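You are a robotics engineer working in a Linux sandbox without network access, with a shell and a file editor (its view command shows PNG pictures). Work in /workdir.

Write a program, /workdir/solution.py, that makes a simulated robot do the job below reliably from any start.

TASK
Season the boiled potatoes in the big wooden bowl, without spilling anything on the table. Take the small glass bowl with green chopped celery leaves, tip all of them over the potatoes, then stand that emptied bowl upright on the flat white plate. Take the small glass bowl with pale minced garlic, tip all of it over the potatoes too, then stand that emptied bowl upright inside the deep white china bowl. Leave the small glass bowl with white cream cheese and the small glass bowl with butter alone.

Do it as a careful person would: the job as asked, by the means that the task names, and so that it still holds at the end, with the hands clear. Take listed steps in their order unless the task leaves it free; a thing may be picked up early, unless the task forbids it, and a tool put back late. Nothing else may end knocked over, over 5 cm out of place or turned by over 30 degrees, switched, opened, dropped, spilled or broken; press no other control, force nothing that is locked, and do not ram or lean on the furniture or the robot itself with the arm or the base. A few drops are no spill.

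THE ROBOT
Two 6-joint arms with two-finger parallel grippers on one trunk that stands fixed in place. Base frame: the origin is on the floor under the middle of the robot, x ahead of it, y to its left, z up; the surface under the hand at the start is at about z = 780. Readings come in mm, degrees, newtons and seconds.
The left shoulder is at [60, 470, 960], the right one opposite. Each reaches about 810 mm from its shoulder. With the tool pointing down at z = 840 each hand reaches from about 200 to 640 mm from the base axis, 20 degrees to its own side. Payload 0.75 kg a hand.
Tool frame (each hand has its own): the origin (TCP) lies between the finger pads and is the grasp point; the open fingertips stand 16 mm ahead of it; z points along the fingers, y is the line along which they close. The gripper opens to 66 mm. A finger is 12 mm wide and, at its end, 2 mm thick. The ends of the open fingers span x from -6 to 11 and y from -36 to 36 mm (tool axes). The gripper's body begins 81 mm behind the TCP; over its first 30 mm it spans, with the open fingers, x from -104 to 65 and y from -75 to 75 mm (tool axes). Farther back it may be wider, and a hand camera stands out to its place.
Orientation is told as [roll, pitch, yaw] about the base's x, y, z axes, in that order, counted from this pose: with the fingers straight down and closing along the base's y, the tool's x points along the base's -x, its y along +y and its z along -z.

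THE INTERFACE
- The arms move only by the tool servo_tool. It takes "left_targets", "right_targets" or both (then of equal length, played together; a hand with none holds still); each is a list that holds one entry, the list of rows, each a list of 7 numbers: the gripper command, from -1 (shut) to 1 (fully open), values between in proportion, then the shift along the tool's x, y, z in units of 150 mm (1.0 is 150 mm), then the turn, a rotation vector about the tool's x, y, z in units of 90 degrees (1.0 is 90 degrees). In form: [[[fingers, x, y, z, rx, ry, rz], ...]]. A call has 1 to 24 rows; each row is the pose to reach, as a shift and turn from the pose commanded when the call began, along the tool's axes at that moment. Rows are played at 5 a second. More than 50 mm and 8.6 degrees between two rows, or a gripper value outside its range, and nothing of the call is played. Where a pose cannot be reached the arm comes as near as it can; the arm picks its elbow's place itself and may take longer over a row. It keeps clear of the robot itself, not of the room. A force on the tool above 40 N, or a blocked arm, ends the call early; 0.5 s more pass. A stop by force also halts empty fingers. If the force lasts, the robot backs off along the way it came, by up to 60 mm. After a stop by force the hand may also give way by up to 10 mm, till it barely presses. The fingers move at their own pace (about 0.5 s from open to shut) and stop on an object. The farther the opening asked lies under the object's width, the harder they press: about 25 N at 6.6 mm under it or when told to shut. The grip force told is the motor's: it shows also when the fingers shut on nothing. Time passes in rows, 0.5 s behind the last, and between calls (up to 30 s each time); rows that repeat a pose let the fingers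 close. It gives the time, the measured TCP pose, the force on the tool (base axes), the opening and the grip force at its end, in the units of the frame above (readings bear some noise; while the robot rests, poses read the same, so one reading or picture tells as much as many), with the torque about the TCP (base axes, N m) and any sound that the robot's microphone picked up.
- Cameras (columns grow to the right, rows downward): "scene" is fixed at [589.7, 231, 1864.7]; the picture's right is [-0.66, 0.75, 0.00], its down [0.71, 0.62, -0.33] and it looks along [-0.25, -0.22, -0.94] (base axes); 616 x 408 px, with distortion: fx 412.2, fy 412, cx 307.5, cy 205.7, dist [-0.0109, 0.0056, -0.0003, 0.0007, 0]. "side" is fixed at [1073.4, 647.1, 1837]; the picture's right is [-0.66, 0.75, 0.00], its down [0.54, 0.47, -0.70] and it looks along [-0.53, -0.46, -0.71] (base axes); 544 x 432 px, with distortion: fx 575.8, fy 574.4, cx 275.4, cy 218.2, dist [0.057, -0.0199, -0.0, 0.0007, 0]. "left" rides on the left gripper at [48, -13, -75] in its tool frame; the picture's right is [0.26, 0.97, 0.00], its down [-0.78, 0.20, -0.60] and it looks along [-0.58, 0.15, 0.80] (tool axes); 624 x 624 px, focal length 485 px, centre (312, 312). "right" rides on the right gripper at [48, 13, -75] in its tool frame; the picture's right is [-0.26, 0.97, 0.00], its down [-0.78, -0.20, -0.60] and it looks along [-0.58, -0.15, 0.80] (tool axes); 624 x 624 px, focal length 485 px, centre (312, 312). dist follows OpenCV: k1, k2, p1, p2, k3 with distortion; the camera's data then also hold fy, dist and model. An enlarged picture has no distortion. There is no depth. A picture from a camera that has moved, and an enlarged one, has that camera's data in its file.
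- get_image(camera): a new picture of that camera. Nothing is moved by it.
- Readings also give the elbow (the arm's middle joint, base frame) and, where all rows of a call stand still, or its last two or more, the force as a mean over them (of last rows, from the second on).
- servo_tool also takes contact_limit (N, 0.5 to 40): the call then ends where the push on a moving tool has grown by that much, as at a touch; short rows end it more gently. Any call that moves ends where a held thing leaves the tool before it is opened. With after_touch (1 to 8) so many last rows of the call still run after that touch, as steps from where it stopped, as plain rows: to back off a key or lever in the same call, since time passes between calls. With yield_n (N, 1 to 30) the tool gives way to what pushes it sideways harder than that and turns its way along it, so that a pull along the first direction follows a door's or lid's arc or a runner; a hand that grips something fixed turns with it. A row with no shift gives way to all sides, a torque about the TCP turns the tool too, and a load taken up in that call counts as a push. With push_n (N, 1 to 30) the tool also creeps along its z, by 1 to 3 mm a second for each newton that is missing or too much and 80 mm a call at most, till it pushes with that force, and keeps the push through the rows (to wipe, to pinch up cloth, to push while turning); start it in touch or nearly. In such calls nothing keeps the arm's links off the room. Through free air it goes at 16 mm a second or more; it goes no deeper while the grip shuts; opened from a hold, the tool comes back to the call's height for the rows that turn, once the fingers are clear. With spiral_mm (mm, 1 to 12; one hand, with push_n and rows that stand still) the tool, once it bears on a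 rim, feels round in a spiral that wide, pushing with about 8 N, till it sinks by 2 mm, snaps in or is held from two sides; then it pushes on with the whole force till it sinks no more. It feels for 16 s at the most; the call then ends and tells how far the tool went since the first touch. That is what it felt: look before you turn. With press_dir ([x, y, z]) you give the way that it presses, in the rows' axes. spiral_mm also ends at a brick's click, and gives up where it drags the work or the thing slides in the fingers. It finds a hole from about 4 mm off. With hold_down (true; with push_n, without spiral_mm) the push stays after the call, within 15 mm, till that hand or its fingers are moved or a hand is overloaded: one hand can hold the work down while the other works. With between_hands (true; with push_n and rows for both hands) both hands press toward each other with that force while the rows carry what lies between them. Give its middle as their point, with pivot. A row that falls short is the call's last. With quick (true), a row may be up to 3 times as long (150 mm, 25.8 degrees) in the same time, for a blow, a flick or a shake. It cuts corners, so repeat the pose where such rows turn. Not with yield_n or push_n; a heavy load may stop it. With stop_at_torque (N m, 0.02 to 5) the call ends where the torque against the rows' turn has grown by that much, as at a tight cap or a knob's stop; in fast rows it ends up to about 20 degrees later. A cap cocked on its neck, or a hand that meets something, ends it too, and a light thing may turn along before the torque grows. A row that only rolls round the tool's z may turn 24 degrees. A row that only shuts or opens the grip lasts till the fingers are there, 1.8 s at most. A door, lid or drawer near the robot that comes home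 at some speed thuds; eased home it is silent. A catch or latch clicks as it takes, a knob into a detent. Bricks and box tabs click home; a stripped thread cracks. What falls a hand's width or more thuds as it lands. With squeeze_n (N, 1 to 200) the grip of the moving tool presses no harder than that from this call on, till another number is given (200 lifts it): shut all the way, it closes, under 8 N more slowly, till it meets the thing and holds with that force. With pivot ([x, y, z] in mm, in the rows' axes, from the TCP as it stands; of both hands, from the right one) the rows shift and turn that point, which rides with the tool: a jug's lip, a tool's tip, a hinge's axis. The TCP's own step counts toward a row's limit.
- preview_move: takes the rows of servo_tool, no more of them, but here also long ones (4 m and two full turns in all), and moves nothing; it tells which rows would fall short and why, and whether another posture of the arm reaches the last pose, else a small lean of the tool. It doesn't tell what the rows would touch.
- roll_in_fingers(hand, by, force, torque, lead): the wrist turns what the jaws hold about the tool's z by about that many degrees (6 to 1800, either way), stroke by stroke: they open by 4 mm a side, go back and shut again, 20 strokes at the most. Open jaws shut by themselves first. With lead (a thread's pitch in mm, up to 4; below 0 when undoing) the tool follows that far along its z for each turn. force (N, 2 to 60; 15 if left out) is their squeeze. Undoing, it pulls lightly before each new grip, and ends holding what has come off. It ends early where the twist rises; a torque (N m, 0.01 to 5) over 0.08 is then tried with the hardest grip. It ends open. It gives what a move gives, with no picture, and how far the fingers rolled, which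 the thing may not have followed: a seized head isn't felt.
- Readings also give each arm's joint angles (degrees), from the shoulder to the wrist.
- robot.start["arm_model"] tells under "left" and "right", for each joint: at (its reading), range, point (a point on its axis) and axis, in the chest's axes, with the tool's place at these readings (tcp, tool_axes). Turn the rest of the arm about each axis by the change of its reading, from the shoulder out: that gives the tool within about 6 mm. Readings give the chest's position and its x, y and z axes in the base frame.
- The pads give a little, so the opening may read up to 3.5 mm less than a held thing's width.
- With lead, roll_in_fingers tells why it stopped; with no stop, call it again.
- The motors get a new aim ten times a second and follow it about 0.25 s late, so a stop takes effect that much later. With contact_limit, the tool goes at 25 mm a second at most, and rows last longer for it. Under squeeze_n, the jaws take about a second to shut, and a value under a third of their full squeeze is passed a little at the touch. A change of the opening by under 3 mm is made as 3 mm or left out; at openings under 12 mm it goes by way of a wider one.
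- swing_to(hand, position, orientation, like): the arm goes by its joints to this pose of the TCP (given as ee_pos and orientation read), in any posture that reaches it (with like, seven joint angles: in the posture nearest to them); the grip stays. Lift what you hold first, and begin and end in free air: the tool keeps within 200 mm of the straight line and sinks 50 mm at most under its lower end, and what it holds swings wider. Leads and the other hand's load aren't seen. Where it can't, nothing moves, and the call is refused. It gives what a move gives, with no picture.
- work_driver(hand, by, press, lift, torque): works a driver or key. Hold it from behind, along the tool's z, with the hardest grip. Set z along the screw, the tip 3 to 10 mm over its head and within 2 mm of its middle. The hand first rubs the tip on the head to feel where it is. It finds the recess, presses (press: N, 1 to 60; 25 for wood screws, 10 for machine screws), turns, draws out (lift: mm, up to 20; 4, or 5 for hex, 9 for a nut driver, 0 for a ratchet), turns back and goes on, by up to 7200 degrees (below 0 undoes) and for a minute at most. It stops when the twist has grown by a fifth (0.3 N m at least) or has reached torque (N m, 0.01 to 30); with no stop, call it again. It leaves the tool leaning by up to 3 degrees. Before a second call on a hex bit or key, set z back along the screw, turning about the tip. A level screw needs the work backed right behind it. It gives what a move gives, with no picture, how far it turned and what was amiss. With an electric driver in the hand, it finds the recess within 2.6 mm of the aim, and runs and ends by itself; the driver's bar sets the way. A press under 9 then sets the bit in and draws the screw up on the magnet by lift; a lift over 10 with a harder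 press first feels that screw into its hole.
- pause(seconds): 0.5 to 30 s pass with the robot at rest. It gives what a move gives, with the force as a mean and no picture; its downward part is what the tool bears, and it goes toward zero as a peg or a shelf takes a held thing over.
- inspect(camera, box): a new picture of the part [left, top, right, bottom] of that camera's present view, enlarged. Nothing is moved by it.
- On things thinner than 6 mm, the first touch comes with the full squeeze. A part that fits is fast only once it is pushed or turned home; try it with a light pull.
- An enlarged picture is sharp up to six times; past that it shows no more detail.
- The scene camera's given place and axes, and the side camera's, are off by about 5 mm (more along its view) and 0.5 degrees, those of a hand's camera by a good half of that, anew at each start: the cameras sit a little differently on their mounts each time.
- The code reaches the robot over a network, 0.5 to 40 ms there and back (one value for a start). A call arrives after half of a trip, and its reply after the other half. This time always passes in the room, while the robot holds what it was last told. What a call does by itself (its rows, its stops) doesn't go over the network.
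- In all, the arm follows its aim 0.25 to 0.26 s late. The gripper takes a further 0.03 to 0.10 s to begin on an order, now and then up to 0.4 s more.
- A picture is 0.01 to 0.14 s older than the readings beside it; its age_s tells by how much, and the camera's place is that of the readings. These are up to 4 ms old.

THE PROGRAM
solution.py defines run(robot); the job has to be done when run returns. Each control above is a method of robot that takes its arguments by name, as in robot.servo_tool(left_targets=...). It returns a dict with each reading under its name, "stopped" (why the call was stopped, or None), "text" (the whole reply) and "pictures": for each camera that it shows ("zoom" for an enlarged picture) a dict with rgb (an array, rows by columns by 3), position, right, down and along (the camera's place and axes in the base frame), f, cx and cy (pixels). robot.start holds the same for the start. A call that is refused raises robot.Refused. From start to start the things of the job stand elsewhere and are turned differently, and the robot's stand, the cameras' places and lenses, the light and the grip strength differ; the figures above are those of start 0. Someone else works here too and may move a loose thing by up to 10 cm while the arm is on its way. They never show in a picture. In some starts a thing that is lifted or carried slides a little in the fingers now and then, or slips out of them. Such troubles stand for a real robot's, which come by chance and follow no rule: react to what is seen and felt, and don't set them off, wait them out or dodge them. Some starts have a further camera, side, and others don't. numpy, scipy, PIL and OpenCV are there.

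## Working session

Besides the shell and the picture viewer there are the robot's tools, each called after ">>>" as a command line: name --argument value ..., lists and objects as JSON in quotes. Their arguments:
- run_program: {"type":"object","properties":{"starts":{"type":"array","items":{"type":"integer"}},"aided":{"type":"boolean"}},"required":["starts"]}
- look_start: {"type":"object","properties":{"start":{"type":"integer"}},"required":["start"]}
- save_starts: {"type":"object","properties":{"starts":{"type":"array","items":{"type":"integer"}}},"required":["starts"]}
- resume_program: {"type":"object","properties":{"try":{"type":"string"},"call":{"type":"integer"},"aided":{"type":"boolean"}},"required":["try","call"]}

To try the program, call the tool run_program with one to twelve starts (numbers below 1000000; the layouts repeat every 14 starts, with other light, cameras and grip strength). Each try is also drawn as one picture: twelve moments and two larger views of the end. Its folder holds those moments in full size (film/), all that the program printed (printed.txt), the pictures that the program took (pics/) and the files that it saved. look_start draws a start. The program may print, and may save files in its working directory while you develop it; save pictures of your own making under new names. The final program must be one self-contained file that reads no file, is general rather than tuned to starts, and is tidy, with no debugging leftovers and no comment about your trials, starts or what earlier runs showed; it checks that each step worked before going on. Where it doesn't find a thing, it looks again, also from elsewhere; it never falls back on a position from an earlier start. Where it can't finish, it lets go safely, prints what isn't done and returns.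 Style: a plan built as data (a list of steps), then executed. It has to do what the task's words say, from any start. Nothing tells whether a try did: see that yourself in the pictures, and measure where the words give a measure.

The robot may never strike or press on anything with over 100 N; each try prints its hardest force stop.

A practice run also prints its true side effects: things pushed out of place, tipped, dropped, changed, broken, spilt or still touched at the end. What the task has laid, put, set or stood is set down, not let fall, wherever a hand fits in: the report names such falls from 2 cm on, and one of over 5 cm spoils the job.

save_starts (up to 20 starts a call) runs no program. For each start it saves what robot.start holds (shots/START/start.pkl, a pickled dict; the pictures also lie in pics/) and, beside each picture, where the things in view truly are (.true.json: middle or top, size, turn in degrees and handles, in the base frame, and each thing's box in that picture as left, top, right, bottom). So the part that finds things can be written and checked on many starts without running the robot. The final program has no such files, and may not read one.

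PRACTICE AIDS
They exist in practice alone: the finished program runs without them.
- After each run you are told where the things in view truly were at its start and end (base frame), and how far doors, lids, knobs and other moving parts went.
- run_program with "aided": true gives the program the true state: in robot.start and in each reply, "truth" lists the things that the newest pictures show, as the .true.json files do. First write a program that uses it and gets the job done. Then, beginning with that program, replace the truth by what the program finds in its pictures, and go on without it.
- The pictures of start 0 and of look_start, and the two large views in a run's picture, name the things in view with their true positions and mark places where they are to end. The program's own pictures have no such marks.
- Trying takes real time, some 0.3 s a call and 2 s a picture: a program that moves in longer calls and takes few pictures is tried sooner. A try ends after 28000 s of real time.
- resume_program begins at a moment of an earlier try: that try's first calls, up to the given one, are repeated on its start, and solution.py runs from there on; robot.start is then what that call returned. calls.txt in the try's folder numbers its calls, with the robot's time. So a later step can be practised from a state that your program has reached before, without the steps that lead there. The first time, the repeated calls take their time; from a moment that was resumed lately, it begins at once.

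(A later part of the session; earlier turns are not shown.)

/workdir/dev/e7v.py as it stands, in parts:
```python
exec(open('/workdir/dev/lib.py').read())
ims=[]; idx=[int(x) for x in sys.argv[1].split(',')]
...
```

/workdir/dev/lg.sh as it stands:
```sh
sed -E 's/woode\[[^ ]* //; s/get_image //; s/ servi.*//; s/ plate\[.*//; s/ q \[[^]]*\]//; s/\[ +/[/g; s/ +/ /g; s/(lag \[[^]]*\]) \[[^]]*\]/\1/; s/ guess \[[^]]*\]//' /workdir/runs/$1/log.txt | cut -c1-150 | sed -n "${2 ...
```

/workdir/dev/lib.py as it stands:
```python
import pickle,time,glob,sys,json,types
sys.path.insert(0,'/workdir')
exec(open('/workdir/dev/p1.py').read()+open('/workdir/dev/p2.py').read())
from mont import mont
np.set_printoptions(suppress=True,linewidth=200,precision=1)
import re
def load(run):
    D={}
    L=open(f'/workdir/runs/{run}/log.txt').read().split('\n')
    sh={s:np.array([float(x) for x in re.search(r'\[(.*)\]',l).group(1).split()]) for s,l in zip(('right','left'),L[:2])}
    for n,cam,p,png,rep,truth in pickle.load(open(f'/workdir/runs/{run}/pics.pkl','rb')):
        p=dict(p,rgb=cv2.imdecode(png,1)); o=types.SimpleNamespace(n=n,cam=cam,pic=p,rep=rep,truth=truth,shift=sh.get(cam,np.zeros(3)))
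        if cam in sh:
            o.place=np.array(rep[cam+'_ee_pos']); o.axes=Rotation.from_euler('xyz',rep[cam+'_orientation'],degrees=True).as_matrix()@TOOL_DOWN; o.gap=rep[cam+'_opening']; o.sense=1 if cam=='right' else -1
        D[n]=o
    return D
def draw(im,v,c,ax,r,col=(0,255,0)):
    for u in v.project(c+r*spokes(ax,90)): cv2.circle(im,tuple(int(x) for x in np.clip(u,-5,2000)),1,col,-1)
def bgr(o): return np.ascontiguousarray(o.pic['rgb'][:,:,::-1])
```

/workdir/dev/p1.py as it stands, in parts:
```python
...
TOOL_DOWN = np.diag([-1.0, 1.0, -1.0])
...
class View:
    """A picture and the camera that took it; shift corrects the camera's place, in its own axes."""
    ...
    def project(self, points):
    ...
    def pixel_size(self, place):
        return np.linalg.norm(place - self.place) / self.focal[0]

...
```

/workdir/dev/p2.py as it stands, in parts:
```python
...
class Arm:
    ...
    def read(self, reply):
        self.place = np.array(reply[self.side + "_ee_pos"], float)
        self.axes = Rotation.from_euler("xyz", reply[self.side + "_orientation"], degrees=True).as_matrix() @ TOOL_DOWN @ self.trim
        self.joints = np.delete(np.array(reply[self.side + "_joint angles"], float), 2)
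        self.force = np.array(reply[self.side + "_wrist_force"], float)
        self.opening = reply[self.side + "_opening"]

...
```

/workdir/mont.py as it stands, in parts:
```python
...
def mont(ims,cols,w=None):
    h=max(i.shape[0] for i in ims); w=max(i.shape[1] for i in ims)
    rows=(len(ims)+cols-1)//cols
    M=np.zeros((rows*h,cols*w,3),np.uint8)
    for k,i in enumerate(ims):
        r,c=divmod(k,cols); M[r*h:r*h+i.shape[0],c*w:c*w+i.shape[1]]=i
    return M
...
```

View /workdir/tmp/b.png

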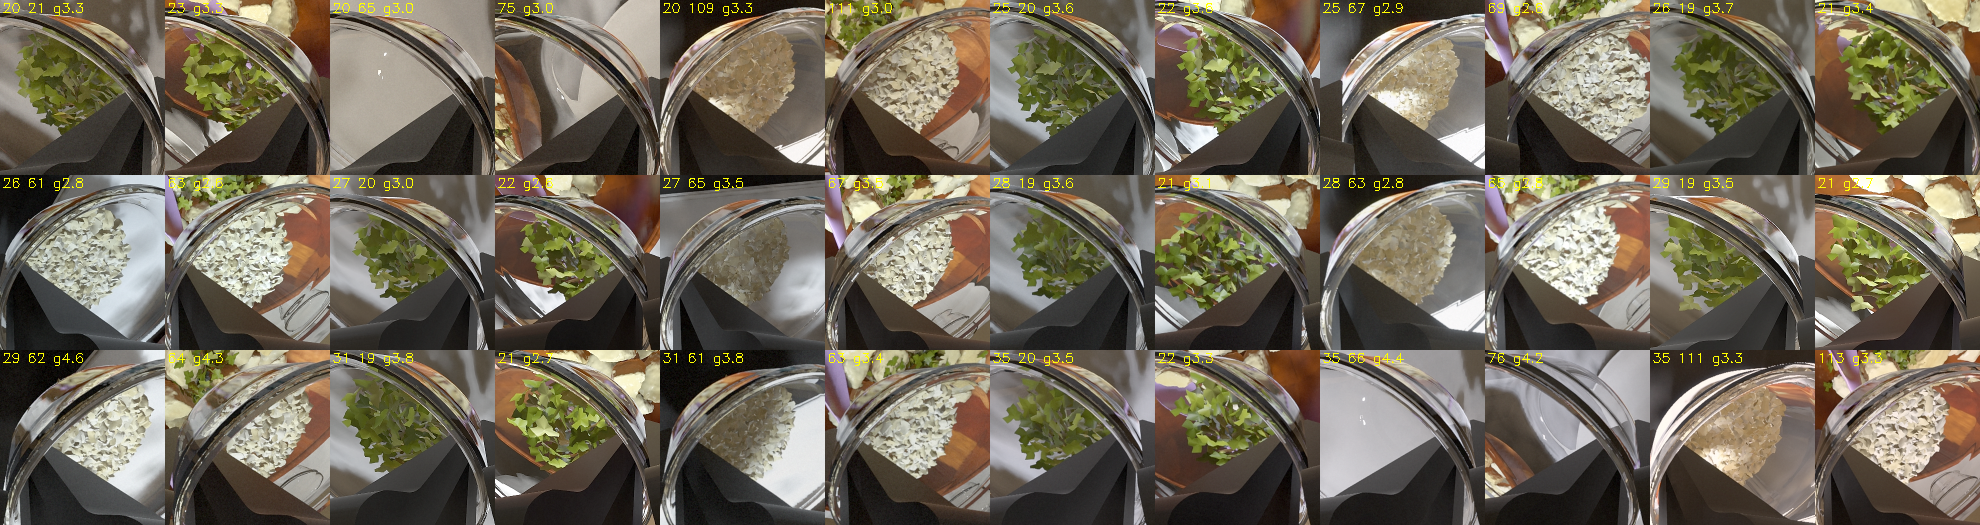

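View /workdir/tmp/a.png

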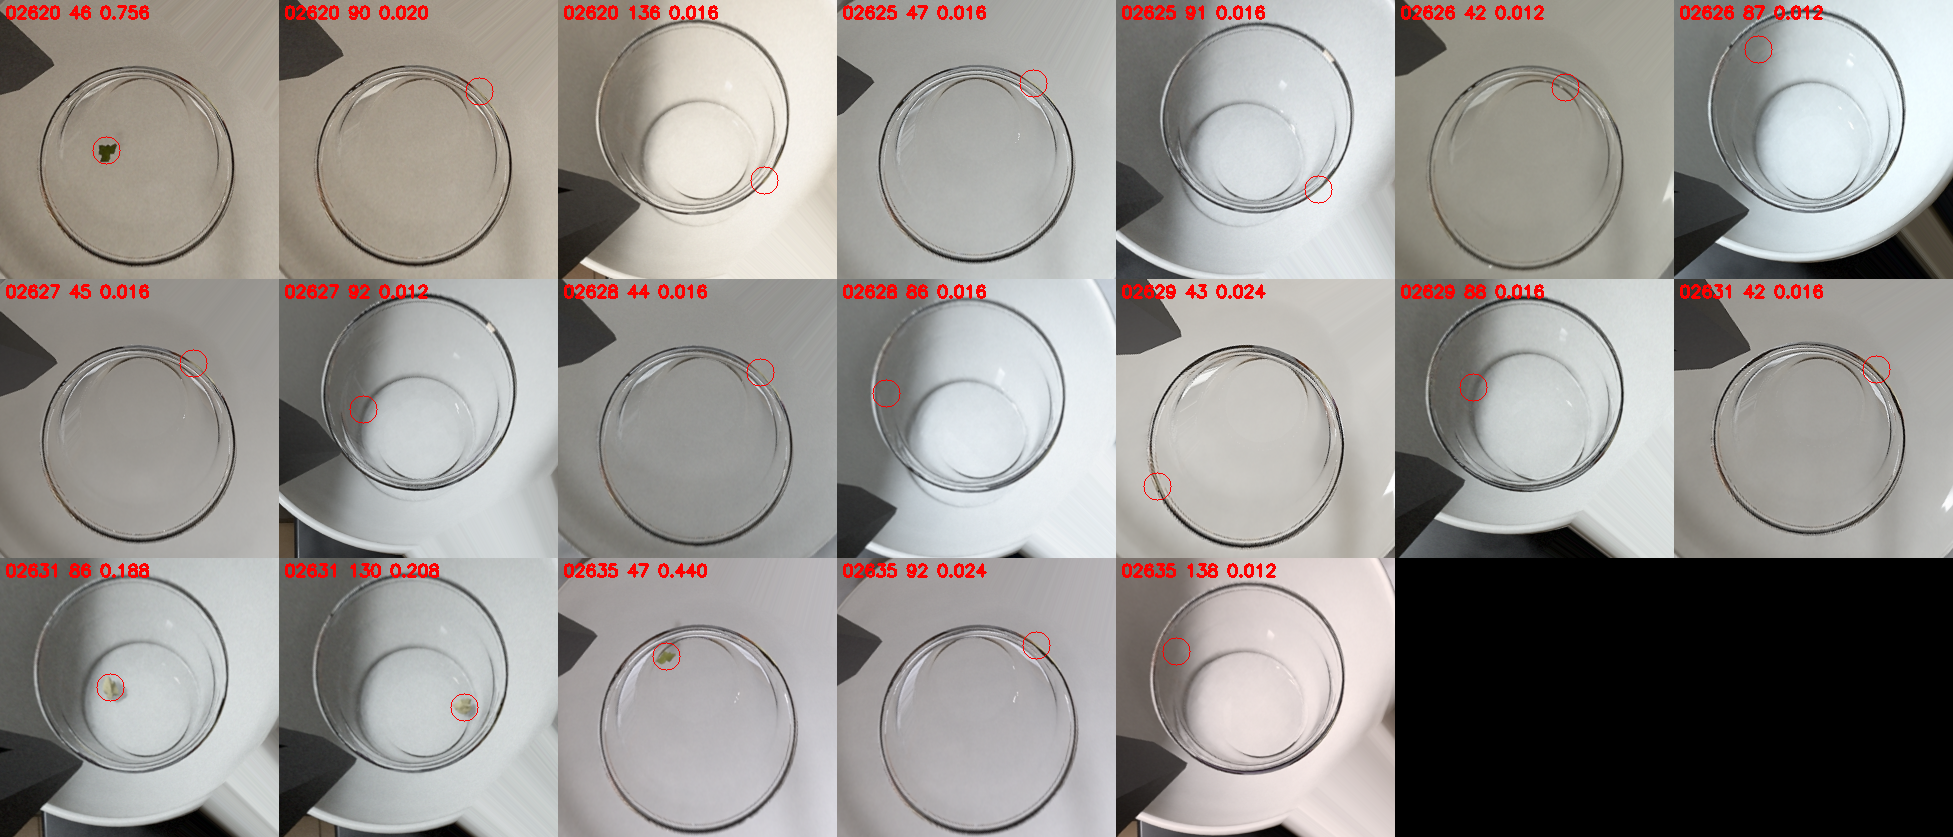

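```bash
cd /workdir; cat > dev/v.py <<'E'
exec(open('/workdir/dev/lib.py').read())
ims=[]
for spec in sys.argv[2:]:
    run,ns=spec.split(':'); D=load(run)
    for n in ns.split(','):
        o=D[int(n)]; im=(255*(bgr(o)/255.)**0.7).astype(np.uint8)
        if o.cam in('left','right'): im=im[40:500,:460] if o.cam=='right' else im[40:500,164:]
        im=cv2.resize(im,(460,460)); cv2.putText(im,run+' '+n,(2,14),0,0.5,(0,255,255),1); ims.append(im)
cv2.imwrite('/workdir/tmp/a.png',mont(ims,int(sys.argv[1])))
E
python3 dev/v.py 4 026_start20:32,46 026_start35:31,47 026_start31:72,86,105,115; sh dev/lg.sh 026_start31 95 190 | grep -v match_ | head -70
```

```text
 #61 PIC left glass[401,-245,807]/0
== tip tip the garlic over the potatoes
 #62 l n16 [481. 81.2 948.3] lag [0.4 4.4 -1.6] F [-21.7 17.2 -6.4] gap 3.4 res -3.5 t 104
 #63 PIC left glass[401,-245,807]/0
 grip 9.5 -> 9.5 nomatch
 #64 PIC scene glass[401,-245,807]/0
 #67 l n53 [519.4 41.1 1013.1] lag [1.5 0.9 -0.6] F [-12.7 9. 6.8] gap 3.4 res 2.5 t 116
 #68 l n9 [518.6 40.2 1012.7] lag [0.7 0. -1. ] F [-6.7 3.8 3.6] gap 3.4 res 1.0 t 119
 #70 l n38 [479.3 77.2 929.7] lag [-1.3 0.4 -20.2] F [-6.8 4.5 -8.8] gap 3.4 res -13.8 t 128
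== stand stand the garlic bowl in the china bowl
 choose_azimuth 31.01
 #71 l n14 [352.2 331.1 928.7] lag [-0.9 -2.5 7.7] F [0.4 -2.5 7.6] gap 3.4 res 7.0 t 131
 #72 PIC left glass[401,-245,807]/0
 #73 l n5 [341.9 333.1 893. ] lag [-3.1 -0.5 1.4] F [-13.6 2.6 -3.5] gap 3.8 res -0.8 t 133
 #74 l n3 [349.5 329.4 868.8] lag [2.3 -2.2 5.9] F [3.9 -0.4 6.6] gap 3.8 res 5.7 t 134
 #75 l n2 [345. 331. 845.5] lag [3.3 -2.3 5.1] F [4. -0.4 6.2] gap 3.4 res 5.1 t 135
 #76 l n1 [344.7 330.8 841.1] lag [3. -2.5 4.7] F [4.2 -0.1 6.7] gap 3.4 res 5.1 t 136
 #77 l n1 [345. 330.7 837.8] lag [3.3 -2.6 5.4] F [4.7 0. 7.5] gap 3.4 res 5.8 t 136
 #78 l n1 [344.2 330.9 833.7] lag [2.5 -2.4 5.3] F [3.6 -2. 6.2] gap 3.4 res 5.2 t 137
 #79 l n1 [343.9 331. 829.6] lag [2.2 -2.3 5.2] F [3.4 -1.2 6.6] gap 3.4 res 5.4 t 138
 #80 l n1 [345.3 330. 826.7] lag [3.6 -3.3 6.3] F [3.3 -1.4 9.6] gap 3.4 res 7.2 t 138
 #81 l n1 [346.6 329.5 825.2] lag [4.9 -3.8 8.8] F [2.6 -2. 12.3] gap 3.4 res 9.5 t 139
 #82 l n1 [345.4 329.9 824.8] lag [3.7 -3.4 4.1] F [2.6 -3.3 -0.3] gap 3.8 res 1.9 t 140
 #83 l n4 [345.6 329.8 824.9] lag [3.9 -3.5 4.2] F [3.3 -1.1 1.8] gap 15.6 res 2.9 t 142
 #84 l n8 [328.2 347.1 887.5] lag [-4.7 -0.1 -6.4] F [-1.7 -0.4 -11.1] gap 15.6 res -7.8 t 144
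 #85 l n4 [370.6 342.7 933.7] lag [-4.5 -0.2 -7.6] F [-3.4 -0.8 -9.7] gap 65.7 res -7.9 t 145
 #86 PIC left glass[401,-245,807]/0
 fit_glass 0.84 [359.3 306.4 832.3] ax[-0.1 1.2]
 shows_leftovers True
!! Setback('something is left in the garlic bowl')
== recover stand the garlic bowl in the china bowl
== take take the garlic bowl
 #88 l n34 [388.7 660. 1102.5] lag [-1.1 -0.5 -3.5] F [-13.9 -9.5 -11.8] gap 65.7 res -6.7 t 154
 #89 PIC scene glass[401,-245,807]/0
 #90 PIC scene glass[401,-245,807]/0
 #91 PIC inspect scene glass[401,-245,807]/0
 choose_azimuth 31.94
 #93 l n35 [364.5 356.3 937.2] lag [1.4 -0. 5.7] F [2.6 0.7 6.5] gap 65.7 res 5.6 t 163
 #94 PIC left glass[401,-245,807]/0
 fit_glass 0.88 [357.4 306.1 830.7] ax[0.3 0.8]
 #95 l n6 [332.1 350.9 884. ] lag [2.7 -0.5 5.9] F [3.1 0.7 7.5] gap 33.8 res 6.1 t 165
 #96 l n2 [332.8 347.2 864.6] lag [2.8 -1.4 6.2] F [4.1 0.8 7.1] gap 33.8 res 6.1 t 166
 #97 PIC left glass[401,-245,807]/0
 fit_glass 0.68 [357.5 306.3 829.5] ax[-0.3 -0.4]
 #98 l n2 [333.1 344.2 849.4] lag [2.1 -1.5 6.5] F [3.6 -1.1 7.3] gap 16.0 res 6.3 t 167
 #99 l n2 [336.3 341.7 834.2] lag [3.1 -1.6 6.4] F [1.9 0.4 8.2] gap 15.6 res 6.6 t 168
 #100 PIC left glass[401,-245,807]/0
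 fit_glass 0.44 [356.5 307.9 828.8] ax[0.6 0.8]
 #101 l n4 [335.9 341.3 833.3] lag [2.7 -2. 5.5] F [2.4 -1.1 6.9] gap 7.2 res 5.6 t 170
 #102 l n1 [336.9 341.1 825.8] lag [4.4 -3. 6.4] F [3.8 -1.9 8.8] gap 7.2 res 6.9 t 171
 #103 l n1 [335.8 340.2 820.2] lag [4.3 -3.9 7.7] F [4.6 -1.3 11. ] gap 7.2 res 8.4 t 172
 #104 l n7 [336.2 339.6 820.4] lag [4.7 -4.5 7.9] F [-4.2 -0.2 9.9] gap 5.3 res 8.1 t 174
 #105 PIC left glass[401,-245,807]/0
== tip tip the garlic over the potatoes
 #106 l n19 [480.5 79.2 951.5] lag [0. 2. 0.5] F [-20.3 17. -6. ] gap 3.8 res -2.3 t 179
 #107 PIC scene glass[401,-245,807]/0
 #110 l n53 [517.9 41.7 1012. ] lag [0.2 0.6 -1.7] F [-14.5 9.1 6.4] gap 3.8 res 1.8 t 191
 #111 l n9 [518.6 40.8 1013.4] lag [0.9 -0.3 -0.3] F [-4.1 2.9 3.7] gap 3.8 res 1.4 t 193
 #113 l n38 [478.7 78.7 929.2] lag [-1.8 1.5 -21.8] F [-3.6 1.8 -9. ] gap 3.4 res -14.7 t 202
== stand stand the garlic bowl in the china bowl
 choose_azimuth 31.53
 #114 l n14 [346.1 340.6 926.5] lag [1.9 -0.9 4.5] F [1.3 -2.5 6.8] gap 3.4 res 5.1 t 206
 #115 PIC left glass[401,-245,807]/0
 #116 l n5 [326.4 344.8 897.1] lag [-3.4 -0.2 1.2] F [-11.7 2.4 -4. ] gap 3.4 res -1.1 t 207
 #117 l n3 [337. 342.1 870. ] lag [1.9 -2.3 5.8] F [3.2 -1.4 6.2] gap 3.4 res 5.5 t 208
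 #118 l n2 [332. 344.3 848.4] lag [2.2 -2.1 6.7] F [3.1 -0.1 5.9] gap 3.4 res 5.8 t 209
 #119 l n1 [331.4 344.7 843.6] lag [1.6 -1.7 5.9] F [4. 0. 7.4] gap 3.4 res 6.0 t 210
 #120 l n1 [331.5 344.6 839.3] lag [1.7 -1.8 5.6] F [2.6 -1.3 6.9] gap 3.4 res 5.7 t 211
 #121 l n1 [331.5 344.6 834.7] lag [1.7 -1.8 5. ] F [4.5 0.1 6.1] gap 2.7 res 5.1 t 212
 #122 l n1 [330.8 344.7 830.5] lag [1. -1.7 4.8] F [0.2 0.3 6.2] gap 2.7 res 5.0 t 212
```

View /workdir/tmp/a.png

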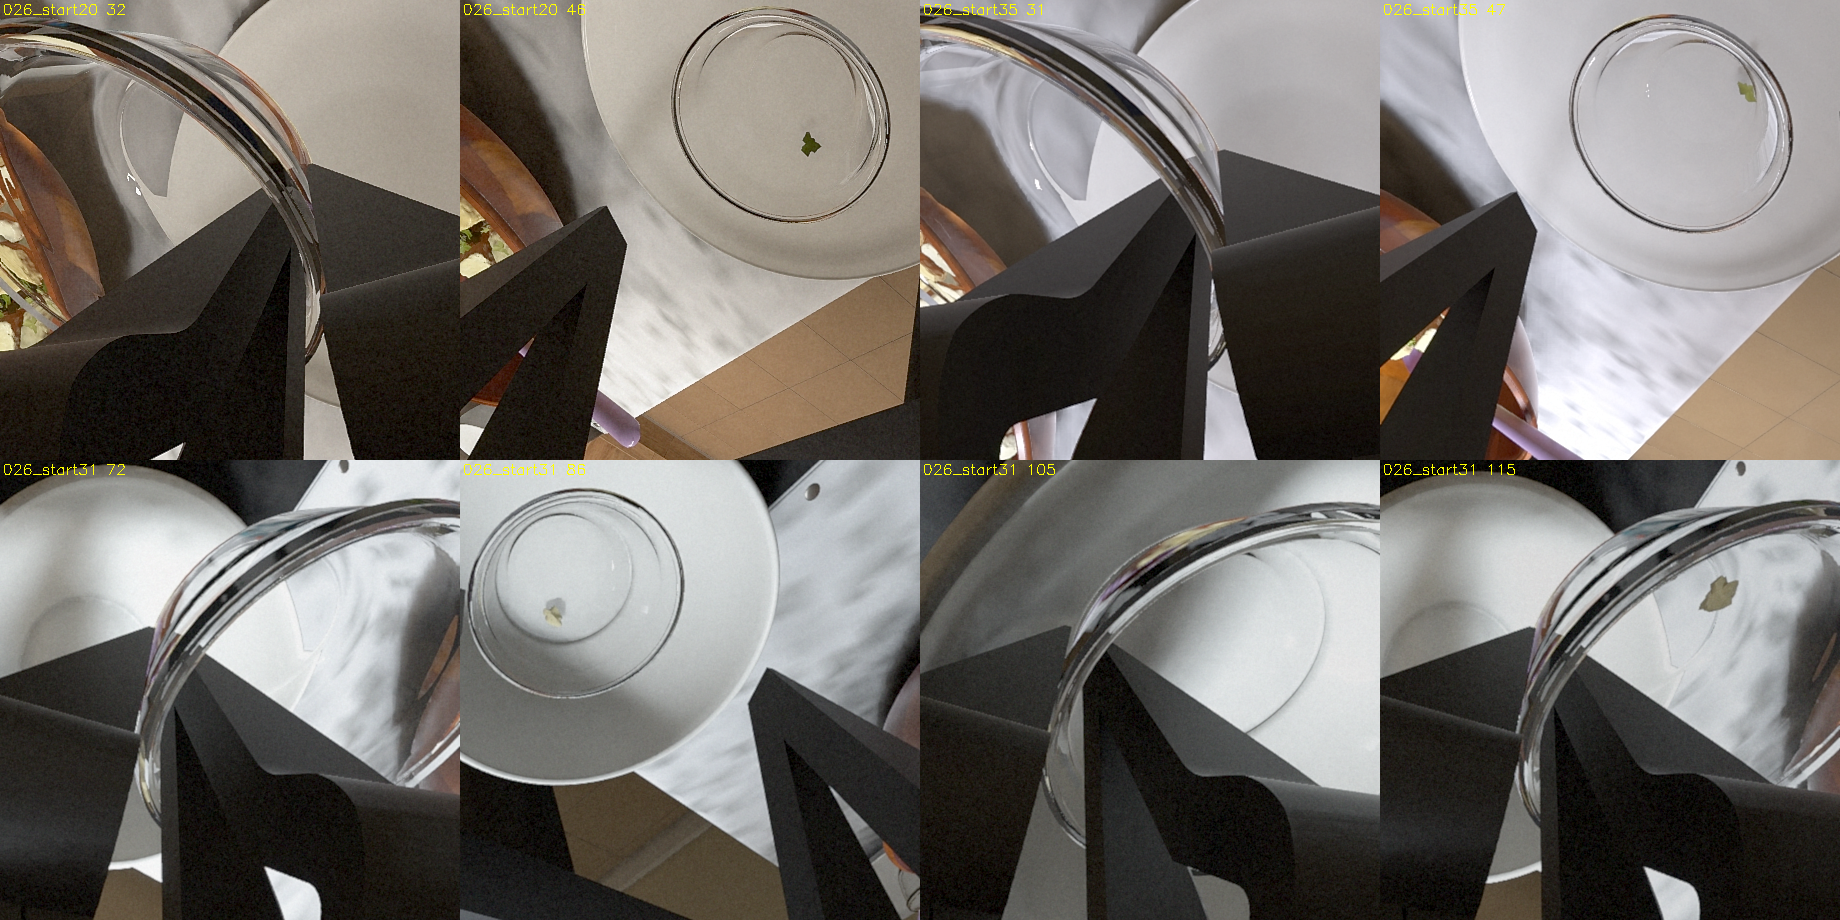

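```bash
cd /workdir; cat > dev/dep.py <<'E'
import re,sys,numpy as np
for run in sys.argv[1:]:
    L=open(f'/workdir/runs/{run}/log.txt').read().split('\n'); out=[]; gap=66; rimz=None; pend=None; d0=None; prev=None
    for l in L:
        m=re.match(r'\s+#(\d+) ([lr]) n(\d+) \[([^\]]*)\].*gap ([\d.-]+)',l)
        if m:
            z=float(m.group(4).split()[2]); g=float(m.group(5))
            if g<6 and gap>6: d0=rimz-z; g0=g
            if g>10 and gap<6: pend=(m.group(2),d0,prev,g0,gap)
            gap=g; prev=z
        m=re.match(r'\s+fit_glass\s+[\d.]+ \[([^\]]*)\]',l)
        if m:
            rimz=float(m.group(1).split()[2])
            if pend: out.append('%s %.0f->%.0f (g %.1f %.1f)'%(pend[0],pend[1],rimz-pend[2],pend[3],pend[4])); pend=None
        if 'leftovers' in l and 'True' in l: out[-1]+=' LEFT'
    print(run,' | '.join(out))
E
python3 dev/dep.py $(ls runs | grep -E '^0(13|14|15|16|17|26)')
```

```text
013_start20 
013_start25 r 11->9 (g 4.6 3.8) | l 9->0 (g 3.6 2.4)
013_start26 
013_start27 r 5->1 (g 4.3 3.0) | l 14->7 (g 4.2 2.4)Traceback (most recent call last):
  File "/workdir/dev/dep.py", line 3, in <module>
    L=open(f'/workdir/runs/{run}/log.txt').read().split('\n'); out=[]; gap=66; rimz=None; pend=None; d0=None; prev=None
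      ~~~~^^^^^^^^^^^^^^^^^^^^^^^^^^^^^^^^
FileNotFoundError: [Errno 2] No such file or directory: '/workdir/runs/014_start21/log.txt'
```

```bash
cd /workdir; python3 dev/dep.py $(ls runs | grep -E '^0(15|16|17|26)')
```

```text
Traceback (most recent call last):
  File "/workdir/dev/dep.py", line 3, in <module>
    L=open(f'/workdir/runs/{run}/log.txt').read().split('\n'); out=[]; gap=66; rimz=None; pend=None; d0=None; prev=None
      ~~~~^^^^^^^^^^^^^^^^^^^^^^^^^^^^^^^^
FileNotFoundError: [Errno 2] No such file or directory: '/workdir/runs/015_start21/log.txt'
```

```bash
cd /workdir; python3 dev/dep.py $(ls runs/*/log.txt | cut -d/ -f2 | grep -E '^0(15|16|17|26)')
```

```text
Traceback (most recent call last):
  File "/workdir/dev/dep.py", line 9, in <module>
    if g>10 and gap<6: pend=(m.group(2),d0,prev,g0,gap)
                                                ^^
NameError: name 'g0' is not defined. Did you mean: 'd0'?
```

```bash
cd /workdir; sed -i 's/d0=None;/d0=0; g0=0;/; s/rimz=None;/rimz=0;/' dev/dep.py; python3 dev/dep.py $(ls runs/*/log.txt | cut -d/ -f2 | grep -E '^0(16|17|26)')
```

```text
016_start25 r 0->0 (g 0.0 3.4) | r 7->6 (g 3.1 3.1) | r 7->10 (g 3.1 2.9) | l 7->9 (g 2.6 2.6) | l 7->9 (g 2.6 3.4) | l 9->7 (g 2.9 2.2)
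016_start26 r 0->9 (g 0.0 2.8) | l 7->-5 (g 2.5 2.3) | l 7->1 (g 2.5 2.3)
016_start27 r 11->-3 (g 2.9 2.2) | l 9->5 (g 3.8 2.6)
017_start28 r 8->8 (g 3.1 3.1) | r 8->4 (g 3.4 3.4) | r 10->-32 (g 5.9 2.5) LEFT | r 8->0 (g 5.9 2.8) LEFT | l 8->10 (g 2.5 2.5) | l 10->11 (g 5.9 3.4) | l 9->5 (g 3.4 3.4)
017_start29 r 8->9 (g 3.4 3.4) | r 9->3 (g 2.9 2.2) | r 9->-9 (g 2.9 2.2) | l 9->10 (g 2.9 3.2) | l 9->8 (g 2.9 2.2) | l 9->7 (g 3.4 2.5)
017_start30 r 9->9 (g 2.3 2.3) | r 10->9 (g 2.3 2.3) | r 10->9 (g 2.3 2.3) | l 10->10 (g 2.3 3.0) | l 9->11 (g 2.8 3.0) | l 9->8 (g 2.3 2.5)
017_start31 r 9->-2 (g 3.4 2.3) | r 10->7 (g 3.0 2.3) | r 9->4 (g 2.7 2.3) | l 10->8 (g 3.0 2.3) | l 9->10 (g 2.7 2.7) | l 10->4 (g 3.4 2.3)
017_start32 r 9->7 (g 3.1 3.1) | r 8->8 (g 2.5 2.5) | r 9->9 (g 2.2 2.5) | l -6->13 (g 5.9 2.5) | l 9->11 (g 3.1 3.1) | l 10->12 (g 5.9 3.6)
017_start33 r 8->6 (g 3.7 3.1) | r 9->10 (g 2.7 2.7) | r 9->11 (g 2.7 2.4) | l 10->13 (g 3.7 3.7) | l 8->10 (g 3.4 3.4) | l 9->6 (g 4.1 4.8)
017_start34 r 4->8 (g 5.9 3.5) | r 8->7 (g 3.2 3.5) | r 10->-28 (g 3.2 3.2) | l 8->10 (g 3.2 3.2) | l 8->8 (g 2.4 2.4) | l 8->8 (g 3.0 3.0)
017_start35 r 8->8 (g 3.3 3.3) | r 8->6 (g 3.3 3.3) | r 11->-23 (g 5.9 4.0) | l -4->10 (g 5.9 3.3) | l 10->10 (g 3.5 3.5) | l -5->9 (g 5.9 3.5)
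026_start20 r 8->3 (g 3.3 2.2) LEFT | r 10->11 (g 3.0 3.0) | l -3->11 (g 5.9 3.7)
026_start25 r 0->6 (g 0.0 3.4) | l 0->-3 (g 0.0 3.1)
026_start26 r 0->0 (g 0.0 2.5) | l 0->0 (g 0.0 2.8)
026_start27 r 10->5 (g 3.0 2.6) | l 9->10 (g 3.5 3.4)
026_start28 r 3->5 (g 5.9 2.8) | l -3->-4 (g 5.9 3.1)
026_start29 r 9->0 (g 3.5 2.9) | l 10->8 (g 4.6 2.8)
026_start31 r 9->-2 (g 3.8 2.7) | l 10->8 (g 3.8 3.8) LEFT | l 8->10 (g 5.3 3.0) LEFT
026_start35 r 7->9 (g 3.5 3.3) LEFT | r 10->12 (g 4.4 4.4) | l 10->12 (g 5.9 4.4)
```

```bash
cd /workdir; sh dev/lg.sh 026_start35 20 48 | grep '#'; sh dev/lg.sh 026_start20 20 48 | grep 'n9'; sh dev/lg.sh 026_start31 | grep 'n9'; cat > dev/e8.py <<'E'
import pickle
def run(robot):
    side='right' if robot.start['right_opening']<10 else 'left'; sense=1 if side=='right' else -1
    ax=Rotation.from_euler('xyz',robot.start[side+'_orientation'],degrees=True).as_matrix()@TOOL_DOWN
    c=np.array(robot.start[side+'_ee_pos'])+ax@[0,-20*sense,18]; P=[]
    for cam in ('scene','side'):
        try: w=View(robot.get_image(camera=cam)['pictures'][cam])
        except robot.Refused: continue
        u=w.project(c); h=75/w.pixel_size(c)
        P.append(robot.inspect(camera=cam,box=[int(v) for v in (*(u-h),*(u+h))])['pictures']['zoom']['rgb'])
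    P.append(robot.get_image(camera=side)['pictures'][side]['rgb'])
    cv2.imwrite('z.png',np.hstack([cv2.resize((255*(np.asarray(p)/255.)**0.7).astype(np.uint8)[:,:,::-1],(400,400)) for p in P]))
E
cat dev/p1.py dev/p2.py dev/e8.py > solution.py
```

```text
 #10 r n5 [561. -263.8 877.5] lag [2. -1.6 2. ] F [3.8 2. 6.2] gap 34.1 res 3.6 t 20
 #11 r n3 [561. -262.5 853.2] lag [1.4 -1.6 1.7] F [-0.9 0.7 5.3] gap 34.1 res 3.1 t 21
 #12 PIC right glass[600,-230,801]/0
 #13 r n2 [562.3 -262.8 836. ] lag [-2.3 -3.1 -3.2] F [-17.3 -4.7 2.7] gap 34.1 res -0.5 t 22
 #14 r n2 [571.2 -260.1 827. ] lag [-0.6 -4.4 -2.7] F [-17.6 -5.9 2.3] gap 34.1 res -0.4 t 23
 #15 PIC right glass[600,-230,801]/0
 #16 r n4 [571.9 -259.5 826.8] lag [0.1 -3.8 -2.9] F [-7.1 -3.3 4.1] gap 6.2 res 0.3 t 24
 #17 r n1 [573.2 -257.9 820.4] lag [2. -5.2 -0. ] F [-8.1 -3. 3.4] gap 5.9 res 1.4 t 25
 #18 r n1 [572.9 -255.8 814. ] lag [2.2 -5.5 2.2] F [-4.3 -1.9 6.4] gap 6.2 res 3.8 t 26
 #19 r n7 [573. -254.4 814. ] lag [2.3 -4.1 2.2] F [-12.5 -4.3 5.9] gap 3.5 res 3.5 t 28
 #20 PIC right glass[602,-229,801]/0
 #21 r n15 [499.1 -101.1 951.5] lag [0.8 -3.4 -1.8] F [4.9 1.9 5.8] gap 3.3 res 1.5 t 32
 #22 PIC right glass[511,-63,932]/6
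 #23 PIC scene glass[511,-62,931]/6
 #26 r n49 [553.6 -35.1 1007. ] lag [1.8 -0.2 -10.4] F [-15.2 -11.4 7. ] gap 3.3 res -2.3 t 44
 #27 r n9 [552.8 -34.5 1007.5] lag [1. 0.4 -9.9] F [-3.8 -2.8 4.1] gap 3.3 res -3.2 t 46
 #29 r n37 [497.5 -98.6 945.4] lag [-0.8 -0.9 -7.9] F [-7.8 -4.9 -1.3] gap 3.3 res -4.5 t 55
 #30 r n13 [419.8 -274.7 928.9] lag [1.1 -2.7 1.4] F [2.4 1. 5.9] gap 3.3 res 3.1 t 58
 #28 r n9 [505. 23.1 1016.5] lag [1. -0.3 2.1] F [-10.1 -9.2 5.7] gap 3.3 res 3.4 t 48
 #26 r n9 [513. -28.3 1011.2] lag [0.9 0.9 1.5] F [-14.6 -10.2 6. ] gap 2.7 res 3.2 t 48
 #68 l n9 [518.6 40.2 1012.7] lag [0.7 0. -1. ] F [-6.7 3.8 3.6] gap 3.4 res 1.0 t 119
 #111 l n9 [518.6 40.8 1013.4] lag [0.9 -0.3 -0.3] F [-4.1 2.9 3.7] gap 3.8 res 1.4 t 193
```

>>> resume_program --try "026_start35" --call 27

```text
start 35: the program ran to its end; ended at 46 s after 5 calls; force stops 0; side effects: herb bowl tipped; herb bowl is still touched; picture: runs/027_start35/film.png
truly, at the start (base frame, mm): small glass bowl middle [600.0, -230.0, 801.0], turned -90.0 degrees; wooden bowl middle [580.0, 0.0, 822.0], turned -90.0 degrees; side plate middle [445.0, -240.0, 790.0], turned -90.0 degrees; small glass bowl middle [588.0, 363.0, 801.0], turned -141.0 degrees; serving dish middle [407.0, 279.0, 814.0], turned -162.0 degrees; serving spoon middle [484.0, -4.0, 845.0], turned -134.0 degrees; potato piece middle [507.0, 11.0, 798.0], turned -89.0 degrees; potato piece middle [521.0, 25.0, 795.0], turned -89.0 degrees; potato piece middle [531.0, -2.0, 815.0], turned -97.0 degrees; potato piece middle [523.0, -19.0, 798.0], turned -93.0 degrees; potato piece middle [532.0, 5.0, 796.0], turned -92.0 degrees; potato piece middle [570.0, 45.0, 814.0], turned -86.0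 degrees; potato piece middle [552.0, 24.0, 797.0], turned -91.0 degrees; potato piece middle [563.0, 0.0, 811.0], turned -85.0 degrees; potato piece middle [548.0, -21.0, 794.0], turned -89.0 degrees; potato piece middle [559.0, -40.0, 814.0], turned -89.0 degrees
truly, at the end (base frame, mm): small glass bowl middle [555.0, 18.0, 985.0], turned 176.0 degrees; wooden bowl middle [580.0, 0.0, 822.0], turned -90.0 degrees; side plate middle [445.0, -240.0, 790.0], turned -90.0 degrees; small glass bowl middle [588.0, 363.0, 801.0], turned -141.0 degrees; serving dish middle [407.0, 279.0, 814.0], turned -162.0 degrees; serving spoon middle [484.0, -4.0, 845.0], turned -134.0 degrees; potato piece middle [531.0, -2.0, 815.0], turned -97.0 degrees; potato piece middle [559.0, -40.0, 814.0], turned -89.0 degrees; potato piece middle [563.0, 0.0, 811.0], turned -85.0 degrees; potato piece middle [590.0, -38.0, 814.0], turned -91.0 degrees; potato piece middle [596.0, 2.0, 813.0], turned -90.0 degrees; potato piece middle [570.0, 45.0, 814.0], turned -86.0 degrees; potato piece middle [581.0, -61.0, 814.0], turned -84.0 degrees; potato piece middle [522.0, -19.0, 798.0], turned -93.0 degrees; potato piece middle [507.0, 11.0, 798.0], turned -89.0 degrees; potato piece middle [608.0, -22.0, 815.0], turned -89.0 degrees
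```

>>> resume_program --try "026_start20" --call 28

```text
start 20: the program ran to its end; ended at 48 s after 5 calls; force stops 0; side effects: herb bowl tipped; herb bowl is still touched; picture: runs/028_start20/film.png
truly, at the start (base frame, mm): small glass bowl middle [550.0, -180.0, 801.0], turned -90.0 degrees; wooden bowl middle [530.0, 50.0, 822.0], turned -90.0 degrees; side plate middle [395.0, -190.0, 790.0], turned -90.0 degrees; small glass bowl middle [534.0, 372.0, 801.0], turned -26.0 degrees; serving dish middle [361.0, 325.0, 814.0], turned -64.0 degrees; serving spoon middle [434.0, 46.0, 845.0], turned -134.0 degrees; potato piece middle [481.0, 48.0, 815.0], turned -97.0 degrees; potato piece middle [457.0, 61.0, 798.0], turned -89.0 degrees; potato piece middle [487.0, -9.0, 800.0], turned -90.0 degrees; potato piece middle [473.0, 31.0, 798.0], turned -93.0 degrees; potato piece middle [509.0, 10.0, 814.0], turned -89.0 degrees; potato piece middle [504.0, -25.0, 801.0], turned -92.0 degrees; potato piece middle [494.0, 12.0, 794.0], turned -98.0 degrees; potato piece middle [531.0, -11.0, 814.0], turned -83.0 degrees; potato piece middle [498.0, 29.0, 794.0], turned -89.0 degrees; potato piece middle [513.0, 50.0, 811.0], turned -85.0 degrees
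truly, at the end (base frame, mm): small glass bowl middle [527.0, 51.0, 1003.0], turned 179.0 degrees; wooden bowl middle [530.0, 50.0, 822.0], turned -90.0 degrees; side plate middle [395.0, -190.0, 790.0], turned -90.0 degrees; small glass bowl middle [534.0, 372.0, 801.0], turned -26.0 degrees; serving dish middle [361.0, 325.0, 814.0], turned -64.0 degrees; serving spoon middle [434.0, 46.0, 845.0], turned -134.0 degrees; potato piece middle [509.0, 10.0, 814.0], turned -89.0 degrees; potato piece middle [481.0, 48.0, 815.0], turned -97.0 degrees; potato piece middle [540.0, 12.0, 814.0], turned -91.0 degrees; potato piece middle [513.0, 50.0, 811.0], turned -85.0 degrees; potato piece middle [531.0, -11.0, 814.0], turned -84.0 degrees; potato piece middle [546.0, 52.0, 813.0], turned -90.0 degrees; potato piece middle [556.0, -9.0, 816.0], turned -79.0 degrees; potato piece middle [558.0, 28.0, 815.0], turned -89.0 degrees; potato piece middle [574.0, 59.0, 819.0], turned -90.0 degrees; potato piece middle [520.0, 95.0, 814.0], turned -86.0 degrees
```

>>> resume_program --try "026_start31" --call 68

```text
start 31: the program ran to its end; ended at 119 s after 5 calls; force stops 0; side effects: garlic bowl tipped; garlic bowl is still touched; picture: runs/029_start31/film.png
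truly, at the start (base frame, mm): small glass bowl middle [550.0, -230.0, 801.0], turned -90.0 degrees; wooden bowl middle [530.0, 0.0, 822.0], turned -90.0 degrees; side plate middle [395.0, -240.0, 790.0], turned -90.0 degrees; small glass bowl middle [545.0, 264.0, 801.0], turned 3.0 degrees; serving dish middle [366.0, 296.0, 814.0], turned -111.0 degrees; serving spoon middle [434.0, -4.0, 845.0], turned -134.0 degrees; potato piece middle [457.0, 11.0, 798.0], turned -89.0 degrees; potato piece middle [481.0, -2.0, 815.0], turned -97.0 degrees; potato piece middle [473.0, -19.0, 798.0], turned -93.0 degrees; potato piece middle [487.0, -59.0, 800.0], turned -90.0 degrees; potato piece middle [509.0, -40.0, 814.0], turned -89.0 degrees; potato piece middle [471.0, 25.0, 795.0], turned -89.0 degrees; potato piece middle [504.0, -75.0, 801.0], turned -92.0 degrees; potato piece middle [520.0, 45.0, 814.0], turned -86.0 degrees; potato piece middle [482.0, 5.0, 796.0], turned -92.0 degrees; potato piece middle [494.0, -38.0, 794.0], turned -98.0 degrees
truly, at the end (base frame, mm): small glass bowl middle [401.0, -245.0, 807.0], turned -66.0 degrees; wooden bowl middle [530.0, 0.0, 822.0], turned -90.0 degrees; side plate middle [395.0, -240.0, 790.0], turned -90.0 degrees; small glass bowl middle [512.0, -6.0, 987.0], turned -133.0 degrees; serving dish middle [366.0, 296.0, 814.0], turned -111.0 degrees; serving spoon middle [434.0, -4.0, 845.0], turned -134.0 degrees; potato piece middle [520.0, 45.0, 814.0], turned -86.0 degrees; potato piece middle [481.0, -2.0, 814.0], turned -98.0 degrees; potato piece middle [546.0, 2.0, 813.0], turned -90.0 degrees; potato piece middle [569.0, 48.0, 816.0], turned -81.0 degrees; potato piece middle [534.0, 22.0, 809.0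], turned -97.0 degrees; potato piece middle [574.0, 9.0, 819.0], turned -89.0 degrees; potato piece middle [509.0, -41.0, 813.0], turned -89.0 degrees; potato piece middle [558.0, -22.0, 815.0], turned -89.0 degrees; potato piece middle [540.0, -38.0, 814.0], turned -91.0 degrees; potato piece middle [457.0, 11.0, 798.0], turned -88.0 degrees
truly, parts that move: salt spout flap turns from 0 (shut) to 55 (open) degrees: -0 at the start, -0 to -0 on the way, -0 at the end
```

>>> resume_program --try "026_start31" --call 111

```text
start 31: the program ran to its end; ended at 194 s after 5 calls; force stops 0; side effects: garlic bowl tipped; garlic bowl is still touched; picture: runs/030_start31/film.png
truly, at the start (base frame, mm): small glass bowl middle [550.0, -230.0, 801.0], turned -90.0 degrees; wooden bowl middle [530.0, 0.0, 822.0], turned -90.0 degrees; side plate middle [395.0, -240.0, 790.0], turned -90.0 degrees; small glass bowl middle [545.0, 264.0, 801.0], turned 3.0 degrees; serving dish middle [366.0, 296.0, 814.0], turned -111.0 degrees; serving spoon middle [434.0, -4.0, 845.0], turned -134.0 degrees; potato piece middle [457.0, 11.0, 798.0], turned -89.0 degrees; potato piece middle [481.0, -2.0, 815.0], turned -97.0 degrees; potato piece middle [473.0, -19.0, 798.0], turned -93.0 degrees; potato piece middle [487.0, -59.0, 800.0], turned -90.0 degrees; potato piece middle [509.0, -40.0, 814.0], turned -89.0 degrees; potato piece middle [471.0, 25.0, 795.0], turned -89.0 degrees; potato piece middle [504.0, -75.0, 801.0], turned -92.0 degrees; potato piece middle [520.0, 45.0, 814.0], turned -86.0 degrees; potato piece middle [482.0, 5.0, 796.0], turned -92.0 degrees; potato piece middle [494.0, -38.0, 794.0], turned -98.0 degrees
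truly, at the end (base frame, mm): small glass bowl middle [401.0, -245.0, 807.0], turned -66.0 degrees; wooden bowl middle [530.0, 0.0, 822.0], turned -90.0 degrees; side plate middle [395.0, -240.0, 790.0], turned -90.0 degrees; small glass bowl middle [512.0, -5.0, 987.0], turned -132.0 degrees; serving dish middle [352.0, 309.0, 814.0], turned -111.0 degrees; serving spoon middle [435.0, -4.0, 845.0], turned -134.0 degrees; potato piece middle [520.0, 45.0, 814.0], turned -86.0 degrees; potato piece middle [481.0, -3.0, 814.0], turned -98.0 degrees; potato piece middle [546.0, 2.0, 813.0], turned -90.0 degrees; potato piece middle [569.0, 48.0, 816.0], turned -81.0 degrees; potato piece middle [534.0, 22.0, 808.0], turned -97.0 degrees; potato piece middle [574.0, 9.0, 819.0], turned -89.0 degrees; potato piece middle [509.0, -41.0, 813.0], turned -89.0 degrees; potato piece middle [558.0, -22.0, 815.0], turned -89.0 degrees; potato piece middle [540.0, -38.0, 814.0], turned -91.0 degrees; potato piece middle [457.0, 11.0, 798.0], turned -88.0 degrees
```

```bash
cd /workdir; python3 - <<'E'
import cv2,glob,numpy as np
ims=[cv2.imread(f) for f in sorted(glob.glob('runs/0[23]*/z.png'))[-4:]]
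ims=[np.pad(i,((0,0),(0,1200-i.shape[1]),(0,0))) for i in ims]
cv2.imwrite('tmp/a.png',np.vstack(ims))
E
```

```text
(no output)
```

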